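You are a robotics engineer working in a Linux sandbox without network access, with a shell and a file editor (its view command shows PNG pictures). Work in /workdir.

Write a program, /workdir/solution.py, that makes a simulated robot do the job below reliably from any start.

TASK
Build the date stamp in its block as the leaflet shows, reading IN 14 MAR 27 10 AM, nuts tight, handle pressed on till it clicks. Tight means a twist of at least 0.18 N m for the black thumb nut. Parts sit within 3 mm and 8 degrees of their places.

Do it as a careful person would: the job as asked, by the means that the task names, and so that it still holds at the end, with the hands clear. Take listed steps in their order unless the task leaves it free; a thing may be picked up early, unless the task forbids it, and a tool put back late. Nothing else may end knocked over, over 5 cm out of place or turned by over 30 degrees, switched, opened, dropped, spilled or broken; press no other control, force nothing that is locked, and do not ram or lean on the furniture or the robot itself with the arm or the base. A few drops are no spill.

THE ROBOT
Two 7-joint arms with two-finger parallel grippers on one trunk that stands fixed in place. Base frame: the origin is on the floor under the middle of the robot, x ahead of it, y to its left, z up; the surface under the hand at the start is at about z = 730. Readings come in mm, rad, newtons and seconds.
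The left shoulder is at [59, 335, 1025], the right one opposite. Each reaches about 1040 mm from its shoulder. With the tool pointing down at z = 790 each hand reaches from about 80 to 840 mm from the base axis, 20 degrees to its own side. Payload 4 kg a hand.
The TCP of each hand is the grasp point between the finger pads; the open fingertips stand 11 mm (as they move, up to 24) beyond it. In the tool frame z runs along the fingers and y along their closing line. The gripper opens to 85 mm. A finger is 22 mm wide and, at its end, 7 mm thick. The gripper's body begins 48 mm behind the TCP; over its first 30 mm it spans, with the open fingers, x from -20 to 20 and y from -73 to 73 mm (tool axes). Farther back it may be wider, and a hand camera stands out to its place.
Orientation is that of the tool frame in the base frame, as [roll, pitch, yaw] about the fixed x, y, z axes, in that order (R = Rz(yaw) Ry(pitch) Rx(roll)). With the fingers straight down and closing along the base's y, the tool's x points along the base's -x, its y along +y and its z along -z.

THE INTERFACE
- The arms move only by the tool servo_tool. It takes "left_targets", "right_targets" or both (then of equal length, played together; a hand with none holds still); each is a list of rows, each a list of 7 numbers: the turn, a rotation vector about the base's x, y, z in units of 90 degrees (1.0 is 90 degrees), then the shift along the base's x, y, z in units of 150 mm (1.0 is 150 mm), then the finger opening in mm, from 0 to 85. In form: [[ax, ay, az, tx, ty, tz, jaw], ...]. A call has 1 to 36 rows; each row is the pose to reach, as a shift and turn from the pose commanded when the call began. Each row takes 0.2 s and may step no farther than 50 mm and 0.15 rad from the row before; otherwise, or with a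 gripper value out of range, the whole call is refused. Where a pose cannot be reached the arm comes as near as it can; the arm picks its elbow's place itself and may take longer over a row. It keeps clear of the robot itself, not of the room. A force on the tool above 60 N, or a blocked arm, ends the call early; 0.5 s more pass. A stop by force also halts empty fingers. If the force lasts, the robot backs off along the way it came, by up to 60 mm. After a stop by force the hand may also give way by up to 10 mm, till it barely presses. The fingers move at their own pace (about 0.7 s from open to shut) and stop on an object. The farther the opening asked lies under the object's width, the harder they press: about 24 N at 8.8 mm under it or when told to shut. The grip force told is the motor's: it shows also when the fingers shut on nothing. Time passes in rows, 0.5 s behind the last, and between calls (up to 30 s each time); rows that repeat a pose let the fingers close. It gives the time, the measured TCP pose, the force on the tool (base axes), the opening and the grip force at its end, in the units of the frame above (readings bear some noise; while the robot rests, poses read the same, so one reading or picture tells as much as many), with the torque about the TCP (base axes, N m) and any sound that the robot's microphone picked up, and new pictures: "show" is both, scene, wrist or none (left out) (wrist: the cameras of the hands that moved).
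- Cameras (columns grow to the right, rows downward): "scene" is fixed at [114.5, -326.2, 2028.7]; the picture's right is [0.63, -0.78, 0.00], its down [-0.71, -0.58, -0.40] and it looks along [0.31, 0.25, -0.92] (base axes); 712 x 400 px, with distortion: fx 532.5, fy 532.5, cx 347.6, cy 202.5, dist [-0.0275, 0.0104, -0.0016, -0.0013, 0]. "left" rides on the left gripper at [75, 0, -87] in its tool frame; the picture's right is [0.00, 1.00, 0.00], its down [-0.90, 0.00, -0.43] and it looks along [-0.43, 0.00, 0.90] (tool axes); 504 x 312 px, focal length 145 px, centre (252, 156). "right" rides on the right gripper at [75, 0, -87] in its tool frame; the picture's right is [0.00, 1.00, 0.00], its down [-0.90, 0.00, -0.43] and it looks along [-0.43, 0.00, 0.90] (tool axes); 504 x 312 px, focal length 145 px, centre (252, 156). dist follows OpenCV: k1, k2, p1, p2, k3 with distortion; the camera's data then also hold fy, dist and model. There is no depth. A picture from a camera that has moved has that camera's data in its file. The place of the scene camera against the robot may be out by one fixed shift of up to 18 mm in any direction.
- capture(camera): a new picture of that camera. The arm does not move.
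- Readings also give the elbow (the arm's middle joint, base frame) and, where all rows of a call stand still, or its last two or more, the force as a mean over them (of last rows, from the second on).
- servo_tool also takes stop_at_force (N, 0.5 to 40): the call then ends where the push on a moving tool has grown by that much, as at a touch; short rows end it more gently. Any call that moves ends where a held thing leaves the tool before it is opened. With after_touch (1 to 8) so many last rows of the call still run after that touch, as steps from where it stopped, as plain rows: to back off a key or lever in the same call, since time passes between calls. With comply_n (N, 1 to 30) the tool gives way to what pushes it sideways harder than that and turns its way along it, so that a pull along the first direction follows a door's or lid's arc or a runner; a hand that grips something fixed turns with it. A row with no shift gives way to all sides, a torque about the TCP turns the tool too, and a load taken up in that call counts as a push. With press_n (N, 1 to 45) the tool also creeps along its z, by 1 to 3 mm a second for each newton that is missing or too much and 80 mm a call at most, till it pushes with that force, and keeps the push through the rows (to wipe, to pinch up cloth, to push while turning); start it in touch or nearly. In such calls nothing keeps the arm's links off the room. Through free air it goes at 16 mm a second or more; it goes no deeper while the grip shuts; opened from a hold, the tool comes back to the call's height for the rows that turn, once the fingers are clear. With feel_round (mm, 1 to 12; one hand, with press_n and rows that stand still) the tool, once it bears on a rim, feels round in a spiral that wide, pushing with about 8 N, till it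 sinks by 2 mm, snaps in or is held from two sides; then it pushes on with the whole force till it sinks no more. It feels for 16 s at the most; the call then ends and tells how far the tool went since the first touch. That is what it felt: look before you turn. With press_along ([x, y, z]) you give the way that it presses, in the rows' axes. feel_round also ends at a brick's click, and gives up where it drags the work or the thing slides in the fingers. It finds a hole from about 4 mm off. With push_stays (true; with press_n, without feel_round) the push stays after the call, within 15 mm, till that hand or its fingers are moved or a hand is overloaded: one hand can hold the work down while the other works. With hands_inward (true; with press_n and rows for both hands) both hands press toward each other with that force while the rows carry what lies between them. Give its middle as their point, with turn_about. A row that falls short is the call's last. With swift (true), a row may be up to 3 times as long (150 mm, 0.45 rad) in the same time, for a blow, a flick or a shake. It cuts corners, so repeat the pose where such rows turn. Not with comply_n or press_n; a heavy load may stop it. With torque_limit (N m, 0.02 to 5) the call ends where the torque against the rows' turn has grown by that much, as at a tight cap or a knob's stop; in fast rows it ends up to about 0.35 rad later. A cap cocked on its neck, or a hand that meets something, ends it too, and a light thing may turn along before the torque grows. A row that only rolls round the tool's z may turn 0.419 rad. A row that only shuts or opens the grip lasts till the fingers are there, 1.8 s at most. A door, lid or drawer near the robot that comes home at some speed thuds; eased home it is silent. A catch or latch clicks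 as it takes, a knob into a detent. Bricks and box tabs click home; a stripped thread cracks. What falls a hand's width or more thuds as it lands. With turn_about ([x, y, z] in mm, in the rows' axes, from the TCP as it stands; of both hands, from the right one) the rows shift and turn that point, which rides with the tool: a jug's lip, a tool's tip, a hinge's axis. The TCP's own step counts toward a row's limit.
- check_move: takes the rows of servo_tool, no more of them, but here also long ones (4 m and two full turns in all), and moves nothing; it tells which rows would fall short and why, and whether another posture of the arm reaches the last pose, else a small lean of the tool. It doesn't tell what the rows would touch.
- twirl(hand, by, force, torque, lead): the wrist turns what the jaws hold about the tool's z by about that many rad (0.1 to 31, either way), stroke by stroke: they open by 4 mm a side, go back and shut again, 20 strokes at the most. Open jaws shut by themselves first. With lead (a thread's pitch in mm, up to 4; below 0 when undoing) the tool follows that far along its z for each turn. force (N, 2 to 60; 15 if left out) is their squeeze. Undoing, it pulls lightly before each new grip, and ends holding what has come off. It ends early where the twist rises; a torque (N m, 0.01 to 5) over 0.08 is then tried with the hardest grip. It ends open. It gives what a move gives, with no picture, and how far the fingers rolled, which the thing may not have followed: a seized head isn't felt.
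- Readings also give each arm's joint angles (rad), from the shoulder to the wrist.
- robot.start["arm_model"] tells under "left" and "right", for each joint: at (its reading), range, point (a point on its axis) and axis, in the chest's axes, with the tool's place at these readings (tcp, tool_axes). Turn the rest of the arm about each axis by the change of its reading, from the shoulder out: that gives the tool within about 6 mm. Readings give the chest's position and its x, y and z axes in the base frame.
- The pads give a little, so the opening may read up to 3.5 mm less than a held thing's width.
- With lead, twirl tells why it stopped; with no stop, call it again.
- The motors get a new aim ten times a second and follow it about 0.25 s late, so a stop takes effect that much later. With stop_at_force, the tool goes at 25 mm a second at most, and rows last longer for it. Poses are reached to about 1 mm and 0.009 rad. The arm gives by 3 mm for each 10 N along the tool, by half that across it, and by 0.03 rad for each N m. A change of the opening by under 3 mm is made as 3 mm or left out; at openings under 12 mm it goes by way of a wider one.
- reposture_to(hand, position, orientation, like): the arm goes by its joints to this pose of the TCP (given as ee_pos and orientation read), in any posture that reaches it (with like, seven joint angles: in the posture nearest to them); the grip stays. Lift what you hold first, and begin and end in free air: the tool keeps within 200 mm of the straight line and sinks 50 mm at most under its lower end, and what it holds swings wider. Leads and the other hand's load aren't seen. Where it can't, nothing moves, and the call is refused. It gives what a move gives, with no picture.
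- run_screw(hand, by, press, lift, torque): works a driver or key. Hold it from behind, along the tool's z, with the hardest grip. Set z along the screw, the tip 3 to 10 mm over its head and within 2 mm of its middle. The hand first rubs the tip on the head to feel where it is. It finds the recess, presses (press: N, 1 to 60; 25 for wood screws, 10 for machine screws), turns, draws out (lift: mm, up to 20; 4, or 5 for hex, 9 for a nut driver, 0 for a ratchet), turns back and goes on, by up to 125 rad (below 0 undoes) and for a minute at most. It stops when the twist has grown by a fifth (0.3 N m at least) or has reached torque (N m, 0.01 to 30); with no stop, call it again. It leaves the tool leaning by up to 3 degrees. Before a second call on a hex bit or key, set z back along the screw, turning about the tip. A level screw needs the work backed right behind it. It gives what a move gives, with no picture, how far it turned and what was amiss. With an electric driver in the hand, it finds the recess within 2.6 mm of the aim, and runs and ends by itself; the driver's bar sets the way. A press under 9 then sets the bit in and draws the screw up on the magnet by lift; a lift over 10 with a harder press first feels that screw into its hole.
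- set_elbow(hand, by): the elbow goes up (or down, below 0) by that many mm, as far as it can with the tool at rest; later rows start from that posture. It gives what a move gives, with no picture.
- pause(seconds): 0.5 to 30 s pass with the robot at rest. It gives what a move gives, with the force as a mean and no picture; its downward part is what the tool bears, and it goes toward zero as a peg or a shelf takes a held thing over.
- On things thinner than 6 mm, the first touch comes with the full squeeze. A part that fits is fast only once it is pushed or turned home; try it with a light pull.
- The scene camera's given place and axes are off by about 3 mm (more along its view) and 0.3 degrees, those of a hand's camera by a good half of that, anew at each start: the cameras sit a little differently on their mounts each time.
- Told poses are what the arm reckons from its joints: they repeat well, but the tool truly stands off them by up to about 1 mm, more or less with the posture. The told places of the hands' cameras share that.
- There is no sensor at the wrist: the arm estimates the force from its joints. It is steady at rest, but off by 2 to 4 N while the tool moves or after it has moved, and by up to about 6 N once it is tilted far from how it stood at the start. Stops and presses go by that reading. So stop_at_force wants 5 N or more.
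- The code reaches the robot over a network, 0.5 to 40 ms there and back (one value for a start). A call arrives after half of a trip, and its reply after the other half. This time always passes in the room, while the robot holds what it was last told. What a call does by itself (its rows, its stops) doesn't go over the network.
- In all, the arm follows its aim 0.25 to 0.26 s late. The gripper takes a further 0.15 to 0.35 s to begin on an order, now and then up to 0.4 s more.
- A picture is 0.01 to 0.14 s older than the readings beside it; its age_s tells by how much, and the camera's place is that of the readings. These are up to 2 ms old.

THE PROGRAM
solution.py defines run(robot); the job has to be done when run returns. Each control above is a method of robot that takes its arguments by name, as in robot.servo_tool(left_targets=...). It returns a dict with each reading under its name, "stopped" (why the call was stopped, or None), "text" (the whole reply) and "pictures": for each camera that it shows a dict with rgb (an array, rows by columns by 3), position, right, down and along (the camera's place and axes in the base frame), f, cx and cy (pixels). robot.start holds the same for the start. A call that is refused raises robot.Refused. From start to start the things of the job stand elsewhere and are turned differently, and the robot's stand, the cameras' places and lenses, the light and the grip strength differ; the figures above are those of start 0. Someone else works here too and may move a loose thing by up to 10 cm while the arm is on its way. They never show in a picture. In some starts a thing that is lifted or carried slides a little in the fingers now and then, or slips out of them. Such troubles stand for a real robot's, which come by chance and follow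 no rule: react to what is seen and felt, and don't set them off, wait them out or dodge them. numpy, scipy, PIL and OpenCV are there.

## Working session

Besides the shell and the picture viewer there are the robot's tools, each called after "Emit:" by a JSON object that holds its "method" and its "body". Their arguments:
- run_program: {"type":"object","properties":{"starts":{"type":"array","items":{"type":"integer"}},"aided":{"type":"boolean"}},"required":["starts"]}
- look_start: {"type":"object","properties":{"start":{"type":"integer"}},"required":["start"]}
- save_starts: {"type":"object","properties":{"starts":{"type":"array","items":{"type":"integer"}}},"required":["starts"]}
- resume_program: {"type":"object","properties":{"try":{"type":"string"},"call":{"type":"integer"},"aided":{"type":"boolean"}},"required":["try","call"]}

Start 0 reads:
clock: 0.0
left_ee_pos: [493.0, 227.3, 975.3]
left_orientation: [-3.14, 0.0, 3.142]
left_contact_force: [0.0, 0.0, 0.0]
left_moment: [0.0, 0.0, 0.0]
left_grip_width: 85.2
left_finger_force: 0.1
left_joint angles: [-0.271, 0.497, -0.761, 1.59, 0.36, 1.199, 2.581]
left_elbow: [248.1, 389.0, 1396.9]
right_ee_pos: [429.9, -164.1, 1072.3]
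right_orientation: [-3.141, 0.0, -3.142]
right_contact_force: [0.0, 0.0, 0.0]
right_moment: [0.0, 0.0, 0.0]
right_grip_width: 85.2
right_finger_force: 0.2
right_joint angles: [-0.143, 0.316, -0.775, 1.492, 0.222, 1.424, 2.501]
right_elbow: [184.1, -354.9, 1425.9]
chest position: [0.1, 0.0, 1024.7]
chest axes: [[1.0, 0.0, 0.0], [0.0, 1.0, 0.0], [0.0, 0.0, 1.0]]
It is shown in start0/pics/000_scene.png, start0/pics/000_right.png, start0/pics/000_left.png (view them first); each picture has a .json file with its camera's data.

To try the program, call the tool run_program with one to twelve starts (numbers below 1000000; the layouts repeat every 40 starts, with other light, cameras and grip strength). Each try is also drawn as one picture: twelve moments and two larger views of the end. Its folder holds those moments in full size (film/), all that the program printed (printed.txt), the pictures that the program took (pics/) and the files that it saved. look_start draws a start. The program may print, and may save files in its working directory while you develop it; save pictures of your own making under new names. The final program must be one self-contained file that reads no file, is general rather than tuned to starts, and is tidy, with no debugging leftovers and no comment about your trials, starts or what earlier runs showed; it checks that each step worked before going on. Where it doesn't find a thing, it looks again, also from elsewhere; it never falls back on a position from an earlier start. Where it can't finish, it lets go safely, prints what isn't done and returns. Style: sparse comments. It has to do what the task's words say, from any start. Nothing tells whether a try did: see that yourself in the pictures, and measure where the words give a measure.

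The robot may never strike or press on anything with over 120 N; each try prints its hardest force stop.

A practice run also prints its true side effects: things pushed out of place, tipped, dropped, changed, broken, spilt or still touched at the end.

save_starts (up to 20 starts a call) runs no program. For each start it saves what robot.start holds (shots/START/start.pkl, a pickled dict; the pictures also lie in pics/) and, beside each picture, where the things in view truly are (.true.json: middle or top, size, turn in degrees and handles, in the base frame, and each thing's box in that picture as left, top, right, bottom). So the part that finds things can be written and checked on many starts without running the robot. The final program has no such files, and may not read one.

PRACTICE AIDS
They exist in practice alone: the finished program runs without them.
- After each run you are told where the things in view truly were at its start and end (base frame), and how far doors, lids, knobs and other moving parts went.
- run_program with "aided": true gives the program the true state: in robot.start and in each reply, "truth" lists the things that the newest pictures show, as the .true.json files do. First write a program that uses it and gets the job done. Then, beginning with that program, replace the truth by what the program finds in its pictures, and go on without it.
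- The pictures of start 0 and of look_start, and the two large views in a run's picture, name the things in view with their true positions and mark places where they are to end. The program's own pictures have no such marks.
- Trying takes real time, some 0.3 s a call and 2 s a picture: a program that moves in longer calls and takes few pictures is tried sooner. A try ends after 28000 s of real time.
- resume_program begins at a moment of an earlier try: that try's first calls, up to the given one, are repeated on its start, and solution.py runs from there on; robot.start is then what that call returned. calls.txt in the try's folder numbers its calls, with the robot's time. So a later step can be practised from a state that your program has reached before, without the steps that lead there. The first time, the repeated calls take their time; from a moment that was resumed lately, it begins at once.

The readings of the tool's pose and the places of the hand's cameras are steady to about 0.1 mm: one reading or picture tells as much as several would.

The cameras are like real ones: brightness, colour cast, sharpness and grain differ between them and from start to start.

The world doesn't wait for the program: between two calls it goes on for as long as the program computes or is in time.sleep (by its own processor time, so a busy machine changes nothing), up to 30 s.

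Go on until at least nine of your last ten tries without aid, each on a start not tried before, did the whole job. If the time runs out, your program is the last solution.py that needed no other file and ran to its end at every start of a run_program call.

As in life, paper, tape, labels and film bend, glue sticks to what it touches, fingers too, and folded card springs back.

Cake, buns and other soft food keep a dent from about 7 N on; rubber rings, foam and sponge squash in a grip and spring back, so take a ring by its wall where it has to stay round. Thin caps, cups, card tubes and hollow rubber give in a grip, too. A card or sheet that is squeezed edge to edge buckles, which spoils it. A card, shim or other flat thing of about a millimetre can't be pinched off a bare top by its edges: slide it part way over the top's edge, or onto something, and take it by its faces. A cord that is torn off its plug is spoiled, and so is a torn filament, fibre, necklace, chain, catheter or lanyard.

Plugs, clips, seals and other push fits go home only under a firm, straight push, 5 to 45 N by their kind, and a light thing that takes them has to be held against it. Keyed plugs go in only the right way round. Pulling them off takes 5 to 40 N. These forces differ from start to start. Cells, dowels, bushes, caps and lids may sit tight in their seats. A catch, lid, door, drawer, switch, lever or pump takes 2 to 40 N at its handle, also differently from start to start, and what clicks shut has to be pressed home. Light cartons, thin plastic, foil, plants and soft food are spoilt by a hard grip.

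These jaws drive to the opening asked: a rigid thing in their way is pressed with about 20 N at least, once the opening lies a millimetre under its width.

```bash
cd /workdir; ls -laR . | head -50; cat start0/pics/*.json; nproc; free -g; python3 -c "import sys, numpy, scipy, cv2, PIL; print(sys.version, numpy.__version__, scipy.__version__, cv2.__version__, PIL.__version__)"; pip list 2>/dev/null
```

```text
.:
total 16
drwxr-xr-x  4 agent agent 4096 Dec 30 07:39 .
drwxr-xr-x 22 root  root  4096 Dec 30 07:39 ..
drwxr-xr-x  2 agent agent 4096 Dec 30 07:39 pics
drwxr-xr-x  3 agent agent 4096 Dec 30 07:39 start0

./pics:
total 8
drwxr-xr-x 2 agent agent 4096 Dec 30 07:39 .
drwxr-xr-x 4 agent agent 4096 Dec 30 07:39 ..

./start0:
total 12
drwxr-xr-x 3 agent agent 4096 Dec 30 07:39 .
drwxr-xr-x 4 agent agent 4096 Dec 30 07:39 ..
drwxr-xr-x 2 agent agent 4096 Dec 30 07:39 pics

./start0/pics:
total 824
drwxr-xr-x 2 agent agent   4096 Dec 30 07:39 .
drwxr-xr-x 3 agent agent   4096 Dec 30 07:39 ..
-rw-r--r-- 1 agent agent    194 Jan  1  1970 000_left.json
-rw-r--r-- 1 agent agent 226889 Jan  1  1970 000_left.png
-rw-r--r-- 1 agent agent    194 Jan  1  1970 000_right.json
-rw-r--r-- 1 agent agent 199242 Jan  1  1970 000_right.png
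-rw-r--r-- 1 agent agent    277 Jan  1  1970 000_scene.json
-rw-r--r-- 1 agent agent 393040 Jan  1  1970 000_scene.png
{"position": [418.2, 227.4, 1063.4], "right": [0.0012, 1.0, -0.0011], "down": [0.9027, -0.0007, 0.4303], "along": [0.4303, -0.0015, -0.9027], "f": 145.2, "cx": 252.0, "cy": 156.0, "age_s": 0.03}{"position": [354.5, -164.1, 1159.8], "right": [0.0012, 1.0, 0.0002], "down": [0.9025, -0.0012, 0.4307], "along": [0.4307, -0.0004, -0.9025], "f": 145.2, "cx": 252.0, "cy": 156.0, "age_s": 0.04}{"position": [114.5, -326.2, 2028.7], "right": [0.6312, -0.7756, 0.0], "down": [-0.7104, -0.5781, -0.4015], "along": [0.3114, 0.2534, -0.9159], "f": 532.5, "cx": 347.6, "cy": 202.5, "fy": 532.5, "dist": [-0.0275, 0.0104, -0.0016, -0.0013, 0], "model": "radial", "age_s": 0.099}2
               total        used        free      shared  buff/cache   available
Mem:               3           0           3           0           0           3
Swap:              0           0           0
3.13.15 (main, Aug  5 2026, 12:25:43) [GCC 15.3.0] 2.3.5 1.16.1 4.12.0 12.3.0
```

View /workdir/start0/pics/000_scene.png

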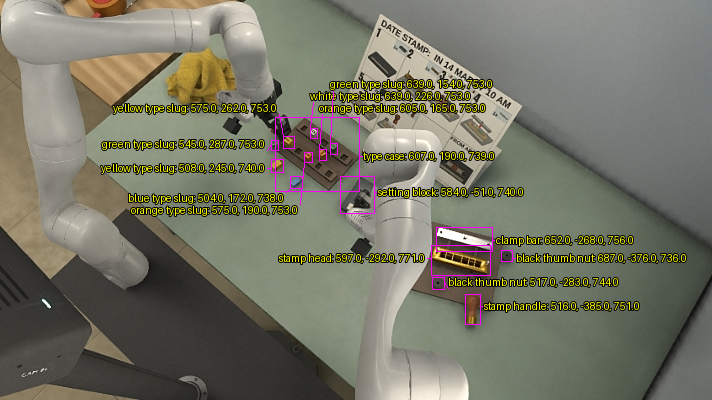

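View /workdir/start0/pics/000_right.png

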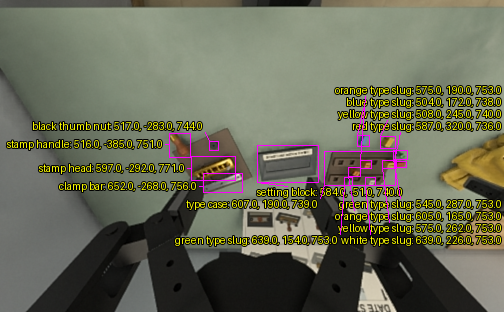

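View /workdir/start0/pics/000_left.png

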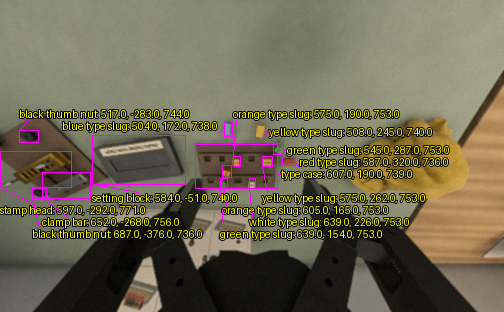

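Emit:
{"method": "save_starts", "body": {"starts": [0,1,2,3,4,5,6,7,8,9,10,11,12,13,14,15,16,17,18,19]}}

```text
shots/0: start.pkl, pics/000_scene.true.json, pics/000_right.true.json, pics/000_left.true.json
shots/1: start.pkl, pics/000_scene.true.json, pics/000_right.true.json, pics/000_left.true.json
shots/2: start.pkl, pics/000_scene.true.json, pics/000_right.true.json, pics/000_left.true.json
shots/3: start.pkl, pics/000_scene.true.json, pics/000_right.true.json, pics/000_left.true.json
shots/4: start.pkl, pics/000_scene.true.json, pics/000_right.true.json, pics/000_left.true.json
shots/5: start.pkl, pics/000_scene.true.json, pics/000_right.true.json, pics/000_left.true.json
shots/6: start.pkl, pics/000_scene.true.json, pics/000_right.true.json, pics/000_left.true.json
shots/7: start.pkl, pics/000_scene.true.json, pics/000_right.true.json, pics/000_left.true.json
shots/8: start.pkl, pics/000_scene.true.json, pics/000_right.true.json, pics/000_left.true.json
shots/9: start.pkl, pics/000_scene.true.json, pics/000_right.true.json, pics/000_left.true.json
shots/10: start.pkl, pics/000_scene.true.json, pics/000_right.true.json, pics/000_left.true.json
shots/11: start.pkl, pics/000_scene.true.json, pics/000_right.true.json, pics/000_left.true.json
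shots/12: start.pkl, pics/000_scene.true.json, pics/000_right.true.json, pics/000_left.true.json
shots/13: start.pkl, pics/000_scene.true.json, pics/000_right.true.json, pics/000_left.true.json
shots/14: start.pkl, pics/000_scene.true.json, pics/000_right.true.json, pics/000_left.true.json
shots/15: start.pkl, pics/000_scene.true.json, pics/000_right.true.json, pics/000_left.true.json
shots/16: start.pkl, pics/000_scene.true.json, pics/000_right.true.json, pics/000_left.true.json
shots/17: start.pkl, pics/000_scene.true.json, pics/000_right.true.json, pics/000_left.true.json
shots/18: start.pkl, pics/000_scene.true.json, pics/000_right.true.json, pics/000_left.true.json
shots/19: start.pkl, pics/000_scene.true.json, pics/000_right.true.json, pics/000_left.true.json
```

Emit:
{"method": "look_start", "body": {"start": 1}}

```text
clock: 0.0
left_ee_pos: [512.5, 181.7, 997.5]
left_orientation: [3.141, 0.0, -3.138]
left_contact_force: [0.0, 0.0, 0.0]
left_moment: [0.0, 0.0, 0.0]
left_grip_width: 85.1
left_finger_force: 0.0
left_joint angles: [-0.284, 0.667, -1.086, 1.429, 0.59, 1.395, 2.327]
left_elbow: [303.0, 411.0, 1358.9]
right_ee_pos: [479.6, -255.5, 1072.2]
right_orientation: [3.141, 0.002, -3.14]
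right_contact_force: [0.0, 0.0, 0.0]
right_moment: [0.0, 0.0, 0.0]
right_grip_width: 85.1
right_finger_force: 0.0
right_joint angles: [-0.572, 0.555, -1.279, 1.419, 0.531, 1.548, 2.471]
right_elbow: [237.1, -455.9, 1385.9]
chest position: [0.3, 0.1, 1024.8]
chest axes: [[1.0, 0.0004, 0.0], [-0.0004, 1.0, 0.0], [0.0, 0.0, 1.0]]
pictures: runs/002_start1/pics/000_scene.png, runs/002_start1/pics/000_right.png, runs/002_start1/pics/000_left.png
```

```bash
cd /workdir; cat shots/0/pics/000_scene.true.json; echo; python3 -c "
import pickle
s=pickle.load(open('shots/0/start.pkl','rb'))
for k,v in s.items():
    if k!='pictures': print(k, ':', v)
for k,v in s['pictures'].items(): print(k, {a:(b if a!='rgb' else b.shape) for a,b in v.items()})
"; ls shots/0/pics
```

```text
{"time_s": 0.0, "things": [{"name": "setting block", "centre": [584.0, -51.0, 740.0], "size": [184.0, 104.0, 20.0], "yaw": -82.0, "tilt": 0, "foot_top_z": [730.0, 750.0], "box": [340, 176, 374, 213]}, {"name": "stamp head", "centre": [597.0, -292.0, 771.0], "size": [140.0, 34.0, 50.0], "yaw": -67.0, "tilt": 0, "foot_top_z": [746.0, 796.0], "box": [431, 245, 490, 275]}, {"name": "red type slug", "centre": [587.0, 320.0, 736.0], "size": [12.0, 16.0, 30.0], "yaw": -154.0, "tilt": 90, "foot_top_z": [730.0, 742.0]}, {"name": "yellow type slug", "centre": [508.0, 245.0, 740.0], "size": [20.0, 16.0, 30.0], "yaw": -63.0, "tilt": 90, "foot_top_z": [730.0, 750.0], "box": [271, 159, 283, 172]}, {"name": "blue type slug", "centre": [504.0, 172.0, 738.0], "size": [14.0, 16.0, 30.0], "yaw": -99.0, "tilt": 90, "foot_top_z": [730.0, 746.0], "box": [290, 176, 302, 188]}, {"name": "green type slug", "centre": [545.0, 287.0, 753.0], "size": [12.0, 16.0, 30.0], "yaw": -39.0, "tilt": 0, "foot_top_z": [738.0, 768.0], "box": [271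, 140, 278, 150]}, {"name": "orange type slug", "centre": [605.0, 165.0, 753.0], "size": [14.0, 16.0, 30.0], "yaw": -18.0, "tilt": 0, "foot_top_z": [738.0, 768.0], "box": [319, 149, 326, 160]}, {"name": "clamp bar", "centre": [652.0, -268.0, 756.0], "size": [140.0, 24.0, 20.0], "yaw": -67.0, "tilt": 0, "foot_top_z": [746.0, 766.0], "box": [436, 227, 492, 251]}, {"name": "black thumb nut", "centre": [517.0, -283.0, 744.0], "size": [26.0, 26.0, 12.0], "yaw": 43.0, "tilt": 0, "foot_top_z": [738.0, 750.0], "box": [432, 277, 444, 289]}, {"name": "black thumb nut", "centre": [687.0, -376.0, 736.0], "size": [26.0, 26.0, 12.0], "yaw": 95.0, "tilt": 0, "foot_top_z": [730.0, 742.0], "box": [501, 250, 512, 261]}, {"name": "stamp handle", "centre": [516.0, -385.0, 751.0], "size": [34.0, 34.0, 69.0], "yaw": -157.0, "tilt": 76, "foot_top_z": [726.0, 776.0], "box": [465, 294, 480, 324]}, {"name": "yellow type slug", "centre": [575.0, 262.0, 753.0], "size": [20.0, 16.0, 30.0], "yaw": -90.0, "tilt": 0, "foot_top_z": [738.0, 768.0], "box": [283, 136, 294, 148]}, {"name": "orange type slug", "centre": [575.0, 190.0, 753.0], "size": [14.0, 16.0, 30.0], "yaw": -90.0, "tilt": 0, "foot_top_z": [738.0, 768.0], "box": [304, 152, 312, 162]}, {"name": "white type slug", "centre": [639.0, 226.0, 753.0], "size": [14.0, 16.0, 30.0], "yaw": -90.0, "tilt": 0, "foot_top_z": [738.0, 768.0], "box": [310, 128, 317, 138]}, {"name": "type case", "centre": [607.0, 190.0, 739.0], "size": [200.0, 130.0, 19.0], "yaw": -90.0, "tilt": 0, "foot_top_z": [730.0, 749.0], "box": [275, 117, 359, 191]}, {"name": "green type slug", "centre": [639.0, 154.0, 753.0], "size": [12.0, 16.0, 30.0], "yaw": -90.0, "tilt": 0, "foot_top_z": [738.0, 768.0], "box": [330, 143, 337, 154]}]}
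stopped : None
text : clock: 0.0
left_ee_pos: [493.0, 227.3, 975.3]
left_orientation: [-3.14, 0.0, 3.142]
left_contact_force: [0.0, 0.0, 0.0]
left_moment: [0.0, 0.0, 0.0]
left_grip_width: 85.2
left_finger_force: 0.1
left_joint angles: [-0.271, 0.497, -0.761, 1.59, 0.36, 1.199, 2.581]
left_elbow: [248.1, 389.0, 1396.9]
right_ee_pos: [429.9, -164.1, 1072.3]
right_orientation: [-3.141, 0.0, -3.142]
right_contact_force: [0.0, 0.0, 0.0]
right_moment: [0.0, 0.0, 0.0]
right_grip_width: 85.2
right_finger_force: 0.2
right_joint angles: [-0.143, 0.316, -0.775, 1.492, 0.222, 1.424, 2.501]
right_elbow: [184.1, -354.9, 1425.9]
chest position: [0.1, 0.0, 1024.7]
chest axes: [[1.0, 0.0, 0.0], [0.0, 1.0, 0.0], [0.0, 0.0, 1.0]]
clock : 0.0
left_ee_pos : [493.0, 227.3, 975.3]
left_orientation : [-3.14, 0.0, 3.142]
left_contact_force : [0.0, 0.0, 0.0]
left_moment : [0.0, 0.0, 0.0]
left_grip_width : 85.2
left_finger_force : 0.1
left_joint angles : [-0.271, 0.497, -0.761, 1.59, 0.36, 1.199, 2.581]
left_elbow : [248.1, 389.0, 1396.9]
right_ee_pos : [429.9, -164.1, 1072.3]
right_orientation : [-3.141, 0.0, -3.142]
right_contact_force : [0.0, 0.0, 0.0]
right_moment : [0.0, 0.0, 0.0]
right_grip_width : 85.2
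right_finger_force : 0.2
right_joint angles : [-0.143, 0.316, -0.775, 1.492, 0.222, 1.424, 2.501]
right_elbow : [184.1, -354.9, 1425.9]
chest position : [0.1, 0.0, 1024.7]
chest axes : [[1.0, 0.0, 0.0], [0.0, 1.0, 0.0], [0.0, 0.0, 1.0]]
arm_model : {'left': {'at': [-0.2707, 0.4969, -0.76044, 1.59069, 0.35936, 1.19869, 2.58064], 'range': [[-3.05433, 3.05433], [-2.19911, 2.19911], [-3.05433, 3.05433], [0.03491, 2.53073], [-3.05433, 3.05433], [-2.04204, 2.04204], [-3.05433, 3.05433]], 'point': [[60.0, 330.0, -128.4], [58.6, 335.2, 0.0], [153.5, 368.1, 184.9], [247.6, 389.5, 372.0], [409.5, 280.5, 298.5], [493.0, 227.8, 260.1], [492.9, 227.4, 92.6]], 'axis': [[0.0, 0.0, -1.0], [-0.2673, 0.9636, 0.0], [0.4593, 0.1274, 0.8791], [0.3902, 0.8601, -0.3285], [0.7887, -0.4963, -0.3627], [0.5323, 0.8465, -0.0009], [0.0003, -0.0012, -1.0]], 'slides': [False, False, False, False, False, False, False], 'tcp': [493.0, 227.3, -49.4], 'tool_axes': [[-1.0, 0.0003, -0.0003], [0.0003, 1.0, -0.0012], [0.0003, -0.0012, -1.0]]}, 'right': {'at': [-0.14329, 0.31538, -0.77562, 1.49173, 0.22148, 1.42419, 2.50141], 'range': [[-3.05433, 3.05433], [-2.19911, 2.19911], [-3.05433, 3.05433], [0.03491, 2.53073], [-3.05433, 3.05433], [-2.04204, 2.04204], [-3.05433, 3.05433]], 'point': [[60.0, -330.0, -128.4], [59.2, -335.3, 0.0], [122.9, -351.0, 200.0], [184.0, -355.2, 401.4], [345.8, -226.9, 372.4], [429.8, -164.2, 357.0], [429.7, -164.0, 189.5]], 'axis': [[0.0, 0.0, 1.0], [0.1428, 0.9897, 0.0], [-0.3071, 0.0443, -0.9507], [-0.5569, 0.8017, 0.2172], [-0.7936, -0.5907, 0.1457], [-0.5971, 0.8022, -0.0001], [-0.0003, -0.0002, 1.0]], 'slides': [False, False, False, False, False, False, False], 'tcp': [429.8, -164.0, 47.5], 'tool_axes': [[-1.0, 0.0003, -0.0003], [0.0003, 1.0, 0.0002], [0.0003, 0.0002, -1.0]]}}
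scene {'position': array([ 114.5, -326.2, 2028.7]), 'right': array([ 0.6312, -0.7756,  0.    ]), 'down': array([-0.7104, -0.5781, -0.4015]), 'along': array([ 0.3114,  0.2534, -0.9159]), 'f': 532.5, 'cx': 347.6, 'cy': 202.5, 'fy': 532.5, 'dist': array([-0.0275,  0.0104, -0.0016, -0.0013,  0.    ]), 'model': 'radial', 'age_s': 0.099, 'rgb': (400, 712, 3)}
right {'position': array([ 354.5, -164.1, 1159.8]), 'right': array([1.2e-03, 1.0e+00, 2.0e-04]), 'down': array([ 0.9025, -0.0012,  0.4307]), 'along': array([ 4.307e-01, -4.000e-04, -9.025e-01]), 'f': 145.2, 'cx': 252.0, 'cy': 156.0, 'age_s': 0.04, 'rgb': (312, 504, 3)}
left {'position': array([ 418.2,  227.4, 1063.4]), 'right': array([ 0.0012,  1.    , -0.0011]), 'down': array([ 9.027e-01, -7.000e-04,  4.303e-01]), 'along': array([ 0.4303, -0.0015, -0.9027]), 'f': 145.2, 'cx': 252.0, 'cy': 156.0, 'age_s': 0.03, 'rgb': (312, 504, 3)}
000_left.json
000_left.png
000_left.true.json
000_right.json
000_right.png
000_right.true.json
000_scene.json
000_scene.png
000_scene.true.json
```

View /workdir/runs/002_start1/pics/000_scene.png

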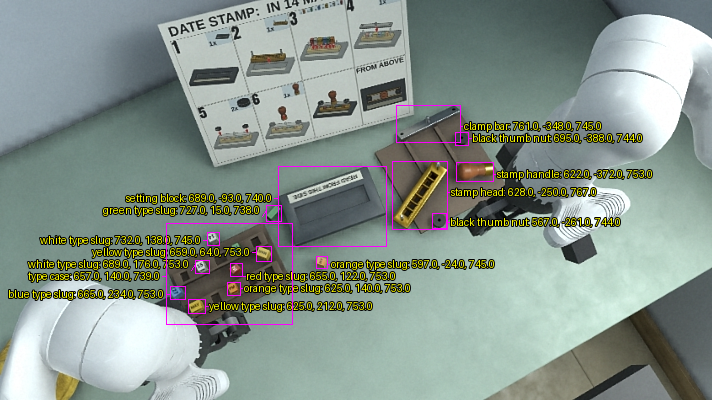

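```bash
cd /workdir; mkdir -p v; cat > sheet.py <<'E'
import sys,cv2,numpy as np
def sheet(files,out,cols=2,scale=1.0,labels=None):
    ims=[]
    for i,f in enumerate(files):
        im=cv2.imread(f) if isinstance(f,str) else f.copy()
        if scale!=1: im=cv2.resize(im,None,fx=scale,fy=scale,interpolation=cv2.INTER_CUBIC)
        if labels is not None: cv2.putText(im,str(labels[i]),(5,20),0,0.6,(0,255,255),2)
        ims.append(im)
    h=max(i.shape[0] for i in ims);w=max(i.shape[1] for i in ims)
    rows=(len(ims)+cols-1)//cols
    S=np.zeros((rows*h,cols*w,3),np.uint8)
    for i,im in enumerate(ims): S[i//cols*h:i//cols*h+im.shape[0],i%cols*w:i%cols*w+im.shape[1]]=im
    cv2.imwrite(out,S)
E
python3 -c "
from sheet import *
sheet([f'shots/{i}/pics/000_scene.png' for i in range(0,6)],'v/s0.png',2,1.25,range(0,6))
sheet([f'shots/{i}/pics/000_scene.png' for i in range(6,12)],'v/s1.png',2,1.25,range(6,12))
"
python3 - <<'E'
import json
for s in range(0,6):
    T={}
    for c in ['scene','left','right']:
        for t in json.load(open(f'/workdir/shots/{s}/pics/000_{c}.true.json'))['things']:
            T[(t['name'],tuple(t['centre']))]=t
    print('---',s)
    for k,t in sorted(T.items()): print(t['name'],t['centre'],t['size'],t['yaw'],t['tilt'],t['foot_top_z'], {a:b for a,b in t.items() if a not in('name','centre','size','yaw','tilt','foot_top_z','box')})
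E
```

```text
--- 0
black thumb nut [517.0, -283.0, 744.0] [26.0, 26.0, 12.0] 43.0 0 [738.0, 750.0] {}
black thumb nut [687.0, -376.0, 736.0] [26.0, 26.0, 12.0] 95.0 0 [730.0, 742.0] {}
blue type slug [504.0, 172.0, 738.0] [14.0, 16.0, 30.0] -99.0 90 [730.0, 746.0] {}
clamp bar [652.0, -268.0, 756.0] [140.0, 24.0, 20.0] -67.0 0 [746.0, 766.0] {}
green type slug [545.0, 287.0, 753.0] [12.0, 16.0, 30.0] -39.0 0 [738.0, 768.0] {}
green type slug [639.0, 154.0, 753.0] [12.0, 16.0, 30.0] -90.0 0 [738.0, 768.0] {}
orange type slug [575.0, 190.0, 753.0] [14.0, 16.0, 30.0] -90.0 0 [738.0, 768.0] {}
orange type slug [605.0, 165.0, 753.0] [14.0, 16.0, 30.0] -18.0 0 [738.0, 768.0] {}
red type slug [587.0, 320.0, 736.0] [12.0, 16.0, 30.0] -154.0 90 [730.0, 742.0] {}
setting block [584.0, -51.0, 740.0] [184.0, 104.0, 20.0] -82.0 0 [730.0, 750.0] {}
stamp handle [516.0, -385.0, 751.0] [34.0, 34.0, 69.0] -157.0 76 [726.0, 776.0] {}
stamp head [597.0, -292.0, 771.0] [140.0, 34.0, 50.0] -67.0 0 [746.0, 796.0] {}
type case [607.0, 190.0, 739.0] [200.0, 130.0, 19.0] -90.0 0 [730.0, 749.0] {}
white type slug [639.0, 226.0, 753.0] [14.0, 16.0, 30.0] -90.0 0 [738.0, 768.0] {}
yellow type slug [508.0, 245.0, 740.0] [20.0, 16.0, 30.0] -63.0 90 [730.0, 750.0] {}
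yellow type slug [575.0, 262.0, 753.0] [20.0, 16.0, 30.0] -90.0 0 [738.0, 768.0] {}
--- 1
black thumb nut [567.0, -261.0, 744.0] [26.0, 26.0, 12.0] 28.0 0 [738.0, 750.0] {}
black thumb nut [695.0, -388.0, 744.0] [26.0, 26.0, 12.0] 121.0 0 [738.0, 750.0] {}
blue type slug [665.0, 234.0, 753.0] [14.0, 16.0, 30.0] -171.0 0 [738.0, 768.0] {}
clamp bar [761.0, -348.0, 745.0] [140.0, 24.0, 20.0] 90.0 29 [730.0, 760.0] {}
green type slug [727.0, 15.0, 738.0] [12.0, 16.0, 30.0] 22.0 90 [730.0, 746.0] {}
orange type slug [597.0, -24.0, 745.0] [14.0, 16.0, 30.0] 136.0 0 [730.0, 760.0] {}
orange type slug [625.0, 140.0, 753.0] [14.0, 16.0, 30.0] -90.0 0 [738.0, 768.0] {}
red type slug [655.0, 122.0, 753.0] [12.0, 16.0, 30.0] 13.0 0 [738.0, 768.0] {}
setting block [689.0, -93.0, 740.0] [184.0, 104.0, 20.0] 83.0 0 [730.0, 750.0] {}
stamp handle [622.0, -372.0, 753.0] [34.0, 34.0, 69.0] -33.0 84 [728.0, 779.0] {}
stamp head [628.0, -250.0, 767.0] [140.0, 34.0, 50.0] 117.0 7 [733.0, 801.0] {}
type case [657.0, 140.0, 739.0] [200.0, 130.0, 19.0] -90.0 0 [730.0, 749.0] {}
white type slug [689.0, 176.0, 753.0] [14.0, 16.0, 30.0] -90.0 0 [738.0, 768.0] {}
white type slug [732.0, 138.0, 745.0] [14.0, 16.0, 30.0] 91.0 0 [730.0, 760.0] {}
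yellow type slug [625.0, 212.0, 753.0] [20.0, 16.0, 30.0] -90.0 0 [738.0, 768.0] {}
yellow type slug [659.0, 64.0, 753.0] [20.0, 16.0, 30.0] 42.0 0 [738.0, 768.0] {}
--- 2
black thumb nut [545.0, -248.0, 744.0] [26.0, 26.0, 12.0] -87.0 0 [738.0, 750.0] {}
black thumb nut [713.0, -394.0, 741.0] [26.0, 26.0, 12.0] 46.0 51 [724.0, 758.0] {}
blue type slug [608.0, 118.0, 753.0] [14.0, 16.0, 30.0] -32.0 0 [738.0, 768.0] {}
clamp bar [513.0, -320.0, 748.0] [140.0, 24.0, 20.0] 126.0 0 [738.0, 759.0] {}
green type slug [639.0, 212.0, 753.0] [12.0, 16.0, 30.0] -90.0 0 [738.0, 768.0] {}
orange type slug [575.0, 140.0, 753.0] [14.0, 16.0, 30.0] -90.0 0 [738.0, 768.0] {}
orange type slug [702.0, 40.0, 738.0] [14.0, 16.0, 30.0] 86.0 90 [730.0, 746.0] {}
red type slug [544.0, 183.0, 753.0] [12.0, 16.0, 30.0] -153.0 0 [738.0, 768.0] {}
setting block [661.0, -77.0, 740.0] [184.0, 104.0, 20.0] -92.0 0 [730.0, 750.0] {}
stamp handle [487.0, -471.0, 745.0] [34.0, 34.0, 69.0] 36.0 84 [720.0, 771.0] {}
stamp head [605.0, -356.0, 771.0] [140.0, 34.0, 50.0] 95.0 7 [737.0, 805.0] {}
type case [607.0, 140.0, 739.0] [200.0, 130.0, 19.0] -90.0 0 [730.0, 749.0] {}
white type slug [639.0, 176.0, 753.0] [14.0, 16.0, 30.0] -90.0 0 [738.0, 768.0] {}
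white type slug [705.0, 136.0, 738.0] [14.0, 16.0, 30.0] 86.0 90 [730.0, 746.0] {}
yellow type slug [575.0, 212.0, 753.0] [20.0, 16.0, 30.0] -90.0 0 [738.0, 768.0] {}
yellow type slug [609.0, 67.0, 753.0] [20.0, 16.0, 30.0] -13.0 0 [738.0, 768.0] {}
--- 3
black thumb nut [720.0, -260.0, 736.0] [26.0, 26.0, 12.0] -59.0 0 [730.0, 742.0] {}
black thumb nut [756.0, -359.0, 741.0] [26.0, 26.0, 12.0] -74.0 49 [724.0, 758.0] {}
blue type slug [753.0, 32.0, 738.0] [14.0, 16.0, 30.0] -108.0 90 [730.0, 746.0] {}
clamp bar [577.0, -320.0, 748.0] [140.0, 24.0, 20.0] 55.0 0 [738.0, 758.0] {}
green type slug [556.0, 119.0, 736.0] [12.0, 16.0, 30.0] 42.0 90 [730.0, 742.0] {}
orange type slug [625.0, 90.0, 753.0] [14.0, 16.0, 30.0] -90.0 0 [738.0, 768.0] {}
orange type slug [744.0, 214.0, 737.0] [14.0, 16.0, 30.0] 40.0 90 [730.0, 744.0] {}
red type slug [563.0, 149.0, 738.0] [12.0, 16.0, 30.0] 90.0 90 [730.0, 746.0] {}
setting block [669.0, -119.0, 740.0] [184.0, 104.0, 20.0] 6.0 0 [730.0, 750.0] {}
stamp handle [565.0, -445.0, 750.0] [34.0, 34.0, 69.0] -108.0 75 [720.0, 781.0] {}
stamp head [678.0, -455.0, 767.0] [140.0, 34.0, 50.0] -159.0 7 [737.0, 797.0] {}
type case [657.0, 90.0, 739.0] [200.0, 130.0, 19.0] -90.0 0 [730.0, 749.0] {}
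white type slug [666.0, 186.0, 753.0] [14.0, 16.0, 30.0] 2.0 0 [738.0, 768.0] {}
white type slug [689.0, 126.0, 753.0] [14.0, 16.0, 30.0] -90.0 0 [738.0, 768.0] {}
yellow type slug [558.0, 30.0, 738.0] [20.0, 16.0, 30.0] -94.0 90 [730.0, 746.0] {}
yellow type slug [625.0, 162.0, 753.0] [20.0, 16.0, 30.0] -90.0 0 [738.0, 768.0] {}
--- 4
black thumb nut [503.0, -165.0, 738.0] [26.0, 26.0, 12.0] 160.0 21 [726.0, 750.0] {}
black thumb nut [556.0, -179.0, 744.0] [26.0, 26.0, 12.0] -6.0 0 [738.0, 750.0] {}
blue type slug [619.0, 338.0, 753.0] [14.0, 16.0, 30.0] 49.0 0 [738.0, 768.0] {}
clamp bar [672.0, -220.0, 756.0] [140.0, 24.0, 20.0] -90.0 0 [746.0, 766.0] {}
green type slug [514.0, 259.0, 736.0] [12.0, 16.0, 30.0] -164.0 90 [730.0, 742.0] {}
green type slug [639.0, 204.0, 753.0] [12.0, 16.0, 30.0] -90.0 0 [738.0, 768.0] {}
orange type slug [548.0, 152.0, 753.0] [14.0, 16.0, 30.0] -174.0 0 [738.0, 768.0] {}
orange type slug [575.0, 240.0, 753.0] [14.0, 16.0, 30.0] -90.0 0 [738.0, 768.0] {}
red type slug [697.0, 169.0, 736.0] [12.0, 16.0, 30.0] 21.0 90 [730.0, 742.0] {}
setting block [574.0, -31.0, 740.0] [184.0, 104.0, 20.0] -170.0 0 [730.0, 750.0] {}
stamp handle [532.0, -269.0, 753.0] [34.0, 34.0, 69.0] 82.0 83 [727.0, 779.0] {}
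stamp head [612.0, -220.0, 771.0] [140.0, 34.0, 50.0] -90.0 0 [746.0, 796.0] {}
type case [607.0, 240.0, 739.0] [200.0, 130.0, 19.0] -90.0 0 [730.0, 749.0] {}
white type slug [606.0, 164.0, 753.0] [14.0, 16.0, 30.0] -90.0 0 [738.0, 768.0] {}
yellow type slug [575.0, 312.0, 753.0] [20.0, 16.0, 30.0] -90.0 0 [738.0, 768.0] {}
yellow type slug [711.0, 296.0, 738.0] [20.0, 16.0, 30.0] -79.0 90 [730.0, 746.0] {}
--- 5
black thumb nut [581.0, -211.0, 738.0] [26.0, 26.0, 12.0] -100.0 20 [727.0, 749.0] {}
black thumb nut [761.0, -378.0, 738.0] [26.0, 26.0, 12.0] -93.0 20 [728.0, 748.0] {}
blue type slug [649.0, 274.0, 737.0] [14.0, 16.0, 30.0] 65.0 90 [730.0, 744.0] {}
clamp bar [722.0, -320.0, 756.0] [140.0, 24.0, 20.0] -90.0 0 [746.0, 766.0] {}
green type slug [731.0, 262.0, 736.0] [12.0, 16.0, 30.0] -134.0 90 [730.0, 742.0] {}
orange type slug [552.0, 122.0, 737.0] [14.0, 16.0, 30.0] 113.0 90 [730.0, 744.0] {}
orange type slug [625.0, 140.0, 753.0] [14.0, 16.0, 30.0] -90.0 0 [738.0, 768.0] {}
red type slug [558.0, 81.0, 736.0] [12.0, 16.0, 30.0] -156.0 90 [730.0, 742.0] {}
setting block [610.0, -85.0, 740.0] [184.0, 104.0, 20.0] -8.0 0 [730.0, 750.0] {}
stamp handle [581.0, -299.0, 754.0] [34.0, 34.0, 69.0] -102.0 85 [734.0, 773.0] {}
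stamp head [662.0, -320.0, 771.0] [140.0, 34.0, 50.0] -90.0 0 [746.0, 796.0] {}
type case [657.0, 140.0, 739.0] [200.0, 130.0, 19.0] -90.0 0 [730.0, 749.0] {}
white type slug [661.0, 107.0, 753.0] [14.0, 16.0, 30.0] -91.0 0 [738.0, 768.0] {}
white type slug [689.0, 176.0, 753.0] [14.0, 16.0, 30.0] -90.0 0 [738.0, 768.0] {}
yellow type slug [577.0, 194.0, 742.0] [20.0, 16.0, 30.0] 106.0 67 [728.0, 755.0] {}
yellow type slug [625.0, 212.0, 753.0] [20.0, 16.0, 30.0] -90.0 0 [738.0, 768.0] {}
```

View /workdir/v/s0.png

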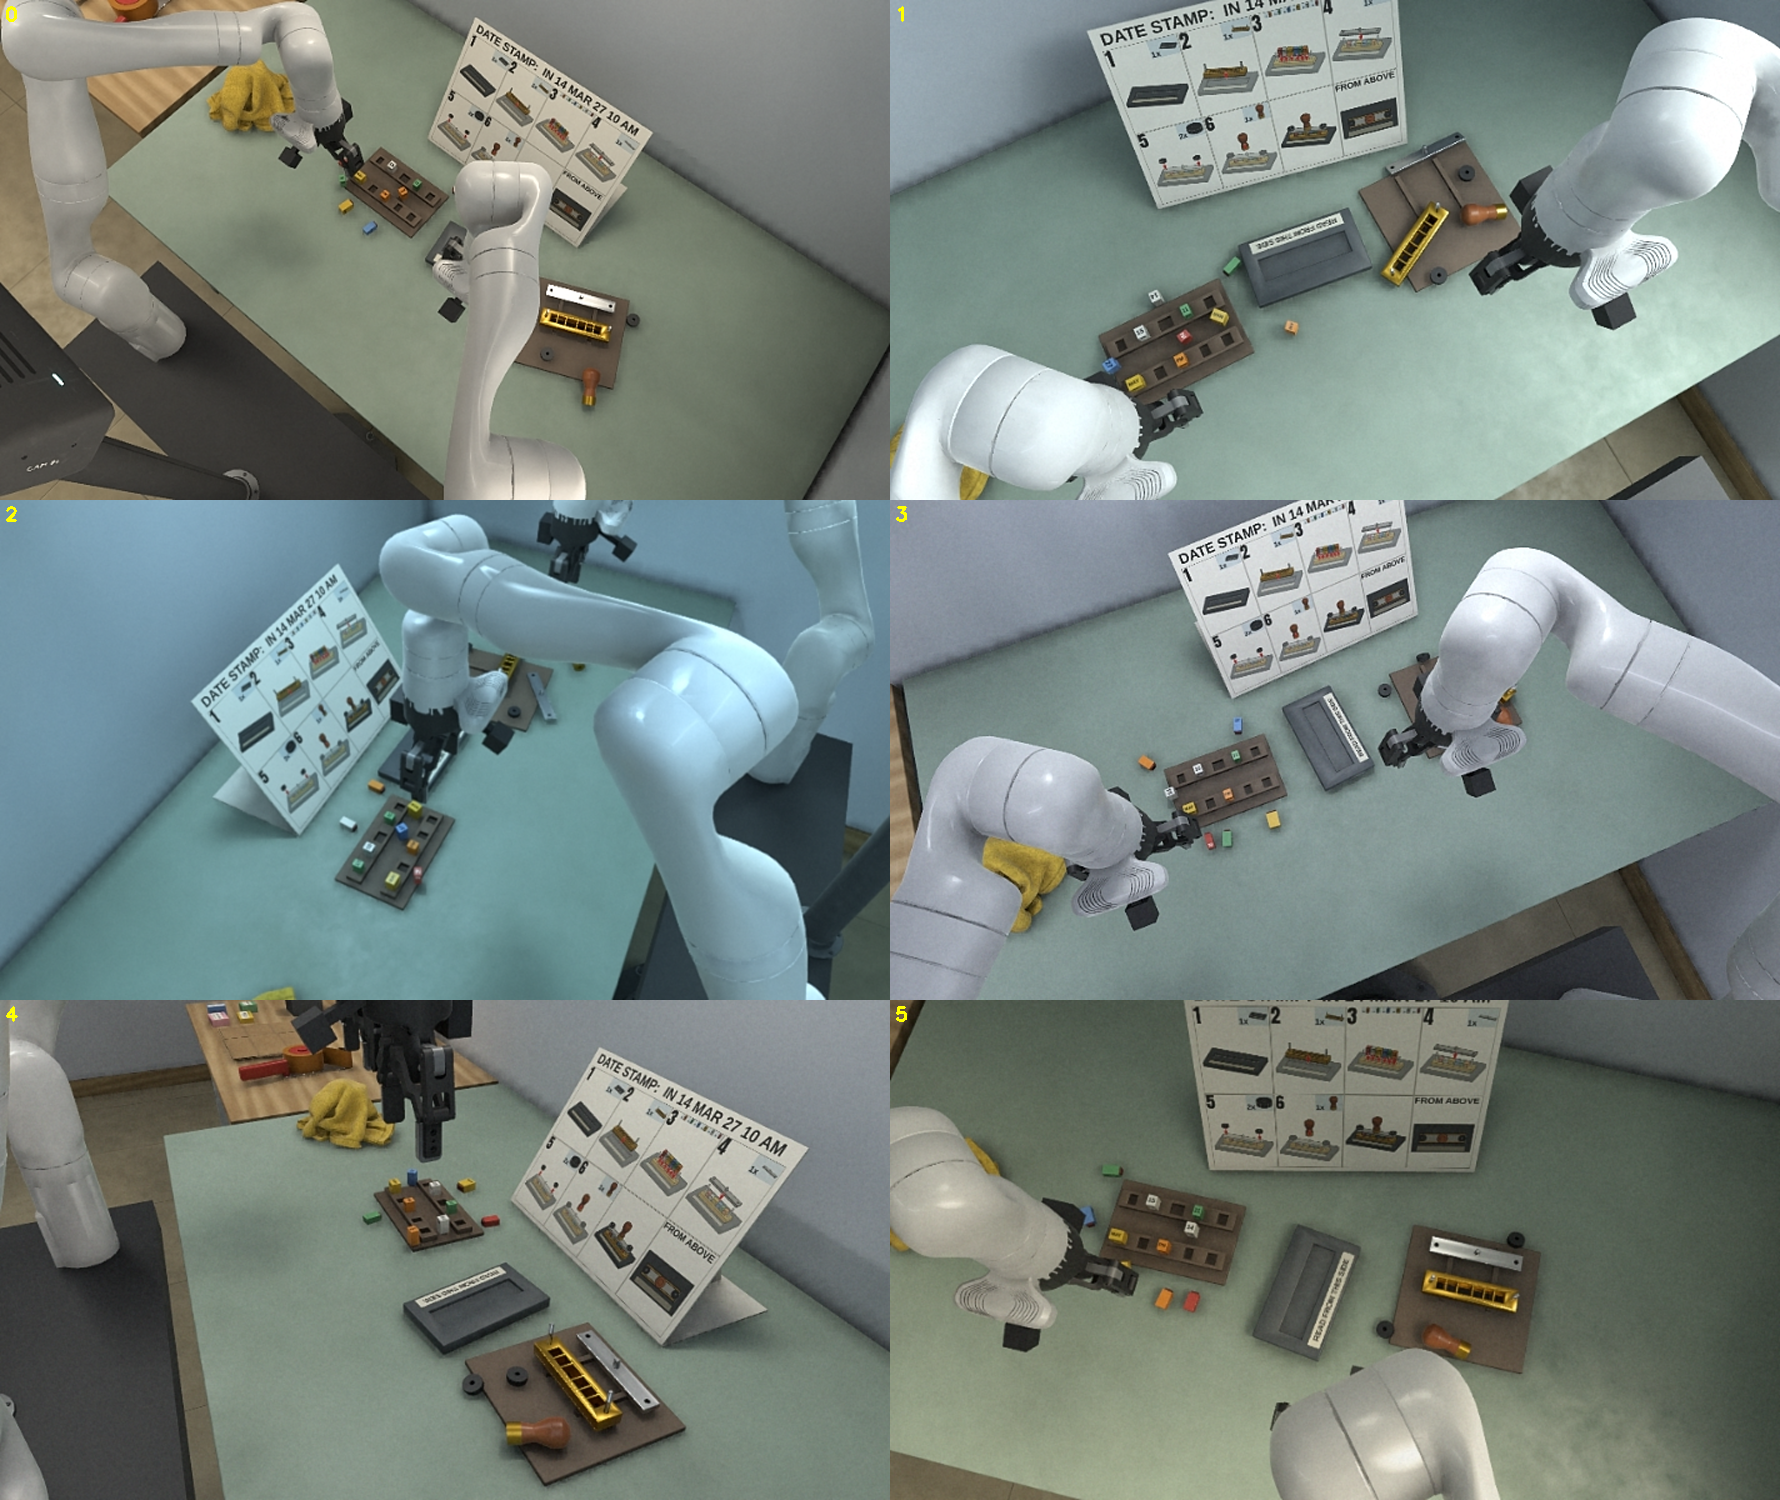

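Emit:
{"method": "save_starts", "body": {"starts": [20,21,22,23,24,25,26,27,28,29,30,31,32,33,34,35,36,37,38,39]}}

```text
shots/20: start.pkl, pics/000_scene.true.json, pics/000_right.true.json, pics/000_left.true.json
shots/21: start.pkl, pics/000_scene.true.json, pics/000_right.true.json, pics/000_left.true.json
shots/22: start.pkl, pics/000_scene.true.json, pics/000_right.true.json, pics/000_left.true.json
shots/23: start.pkl, pics/000_scene.true.json, pics/000_right.true.json, pics/000_left.true.json
shots/24: start.pkl, pics/000_scene.true.json, pics/000_right.true.json, pics/000_left.true.json
shots/25: start.pkl, pics/000_scene.true.json, pics/000_right.true.json, pics/000_left.true.json
shots/26: start.pkl, pics/000_scene.true.json, pics/000_right.true.json, pics/000_left.true.json
shots/27: start.pkl, pics/000_scene.true.json, pics/000_right.true.json, pics/000_left.true.json
shots/28: start.pkl, pics/000_scene.true.json, pics/000_right.true.json, pics/000_left.true.json
shots/29: start.pkl, pics/000_scene.true.json, pics/000_right.true.json, pics/000_left.true.json
shots/30: start.pkl, pics/000_scene.true.json, pics/000_right.true.json, pics/000_left.true.json
shots/31: start.pkl, pics/000_scene.true.json, pics/000_right.true.json, pics/000_left.true.json
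shots/32: start.pkl, pics/000_scene.true.json, pics/000_right.true.json, pics/000_left.true.json
shots/33: start.pkl, pics/000_scene.true.json, pics/000_right.true.json, pics/000_left.true.json
shots/34: start.pkl, pics/000_scene.true.json, pics/000_right.true.json, pics/000_left.true.json
shots/35: start.pkl, pics/000_scene.true.json, pics/000_right.true.json, pics/000_left.true.json
shots/36: start.pkl, pics/000_scene.true.json, pics/000_right.true.json, pics/000_left.true.json
shots/37: start.pkl, pics/000_scene.true.json, pics/000_right.true.json, pics/000_left.true.json
shots/38: start.pkl, pics/000_scene.true.json, pics/000_right.true.json, pics/000_left.true.json
shots/39: start.pkl, pics/000_scene.true.json, pics/000_right.true.json, pics/000_left.true.json
```

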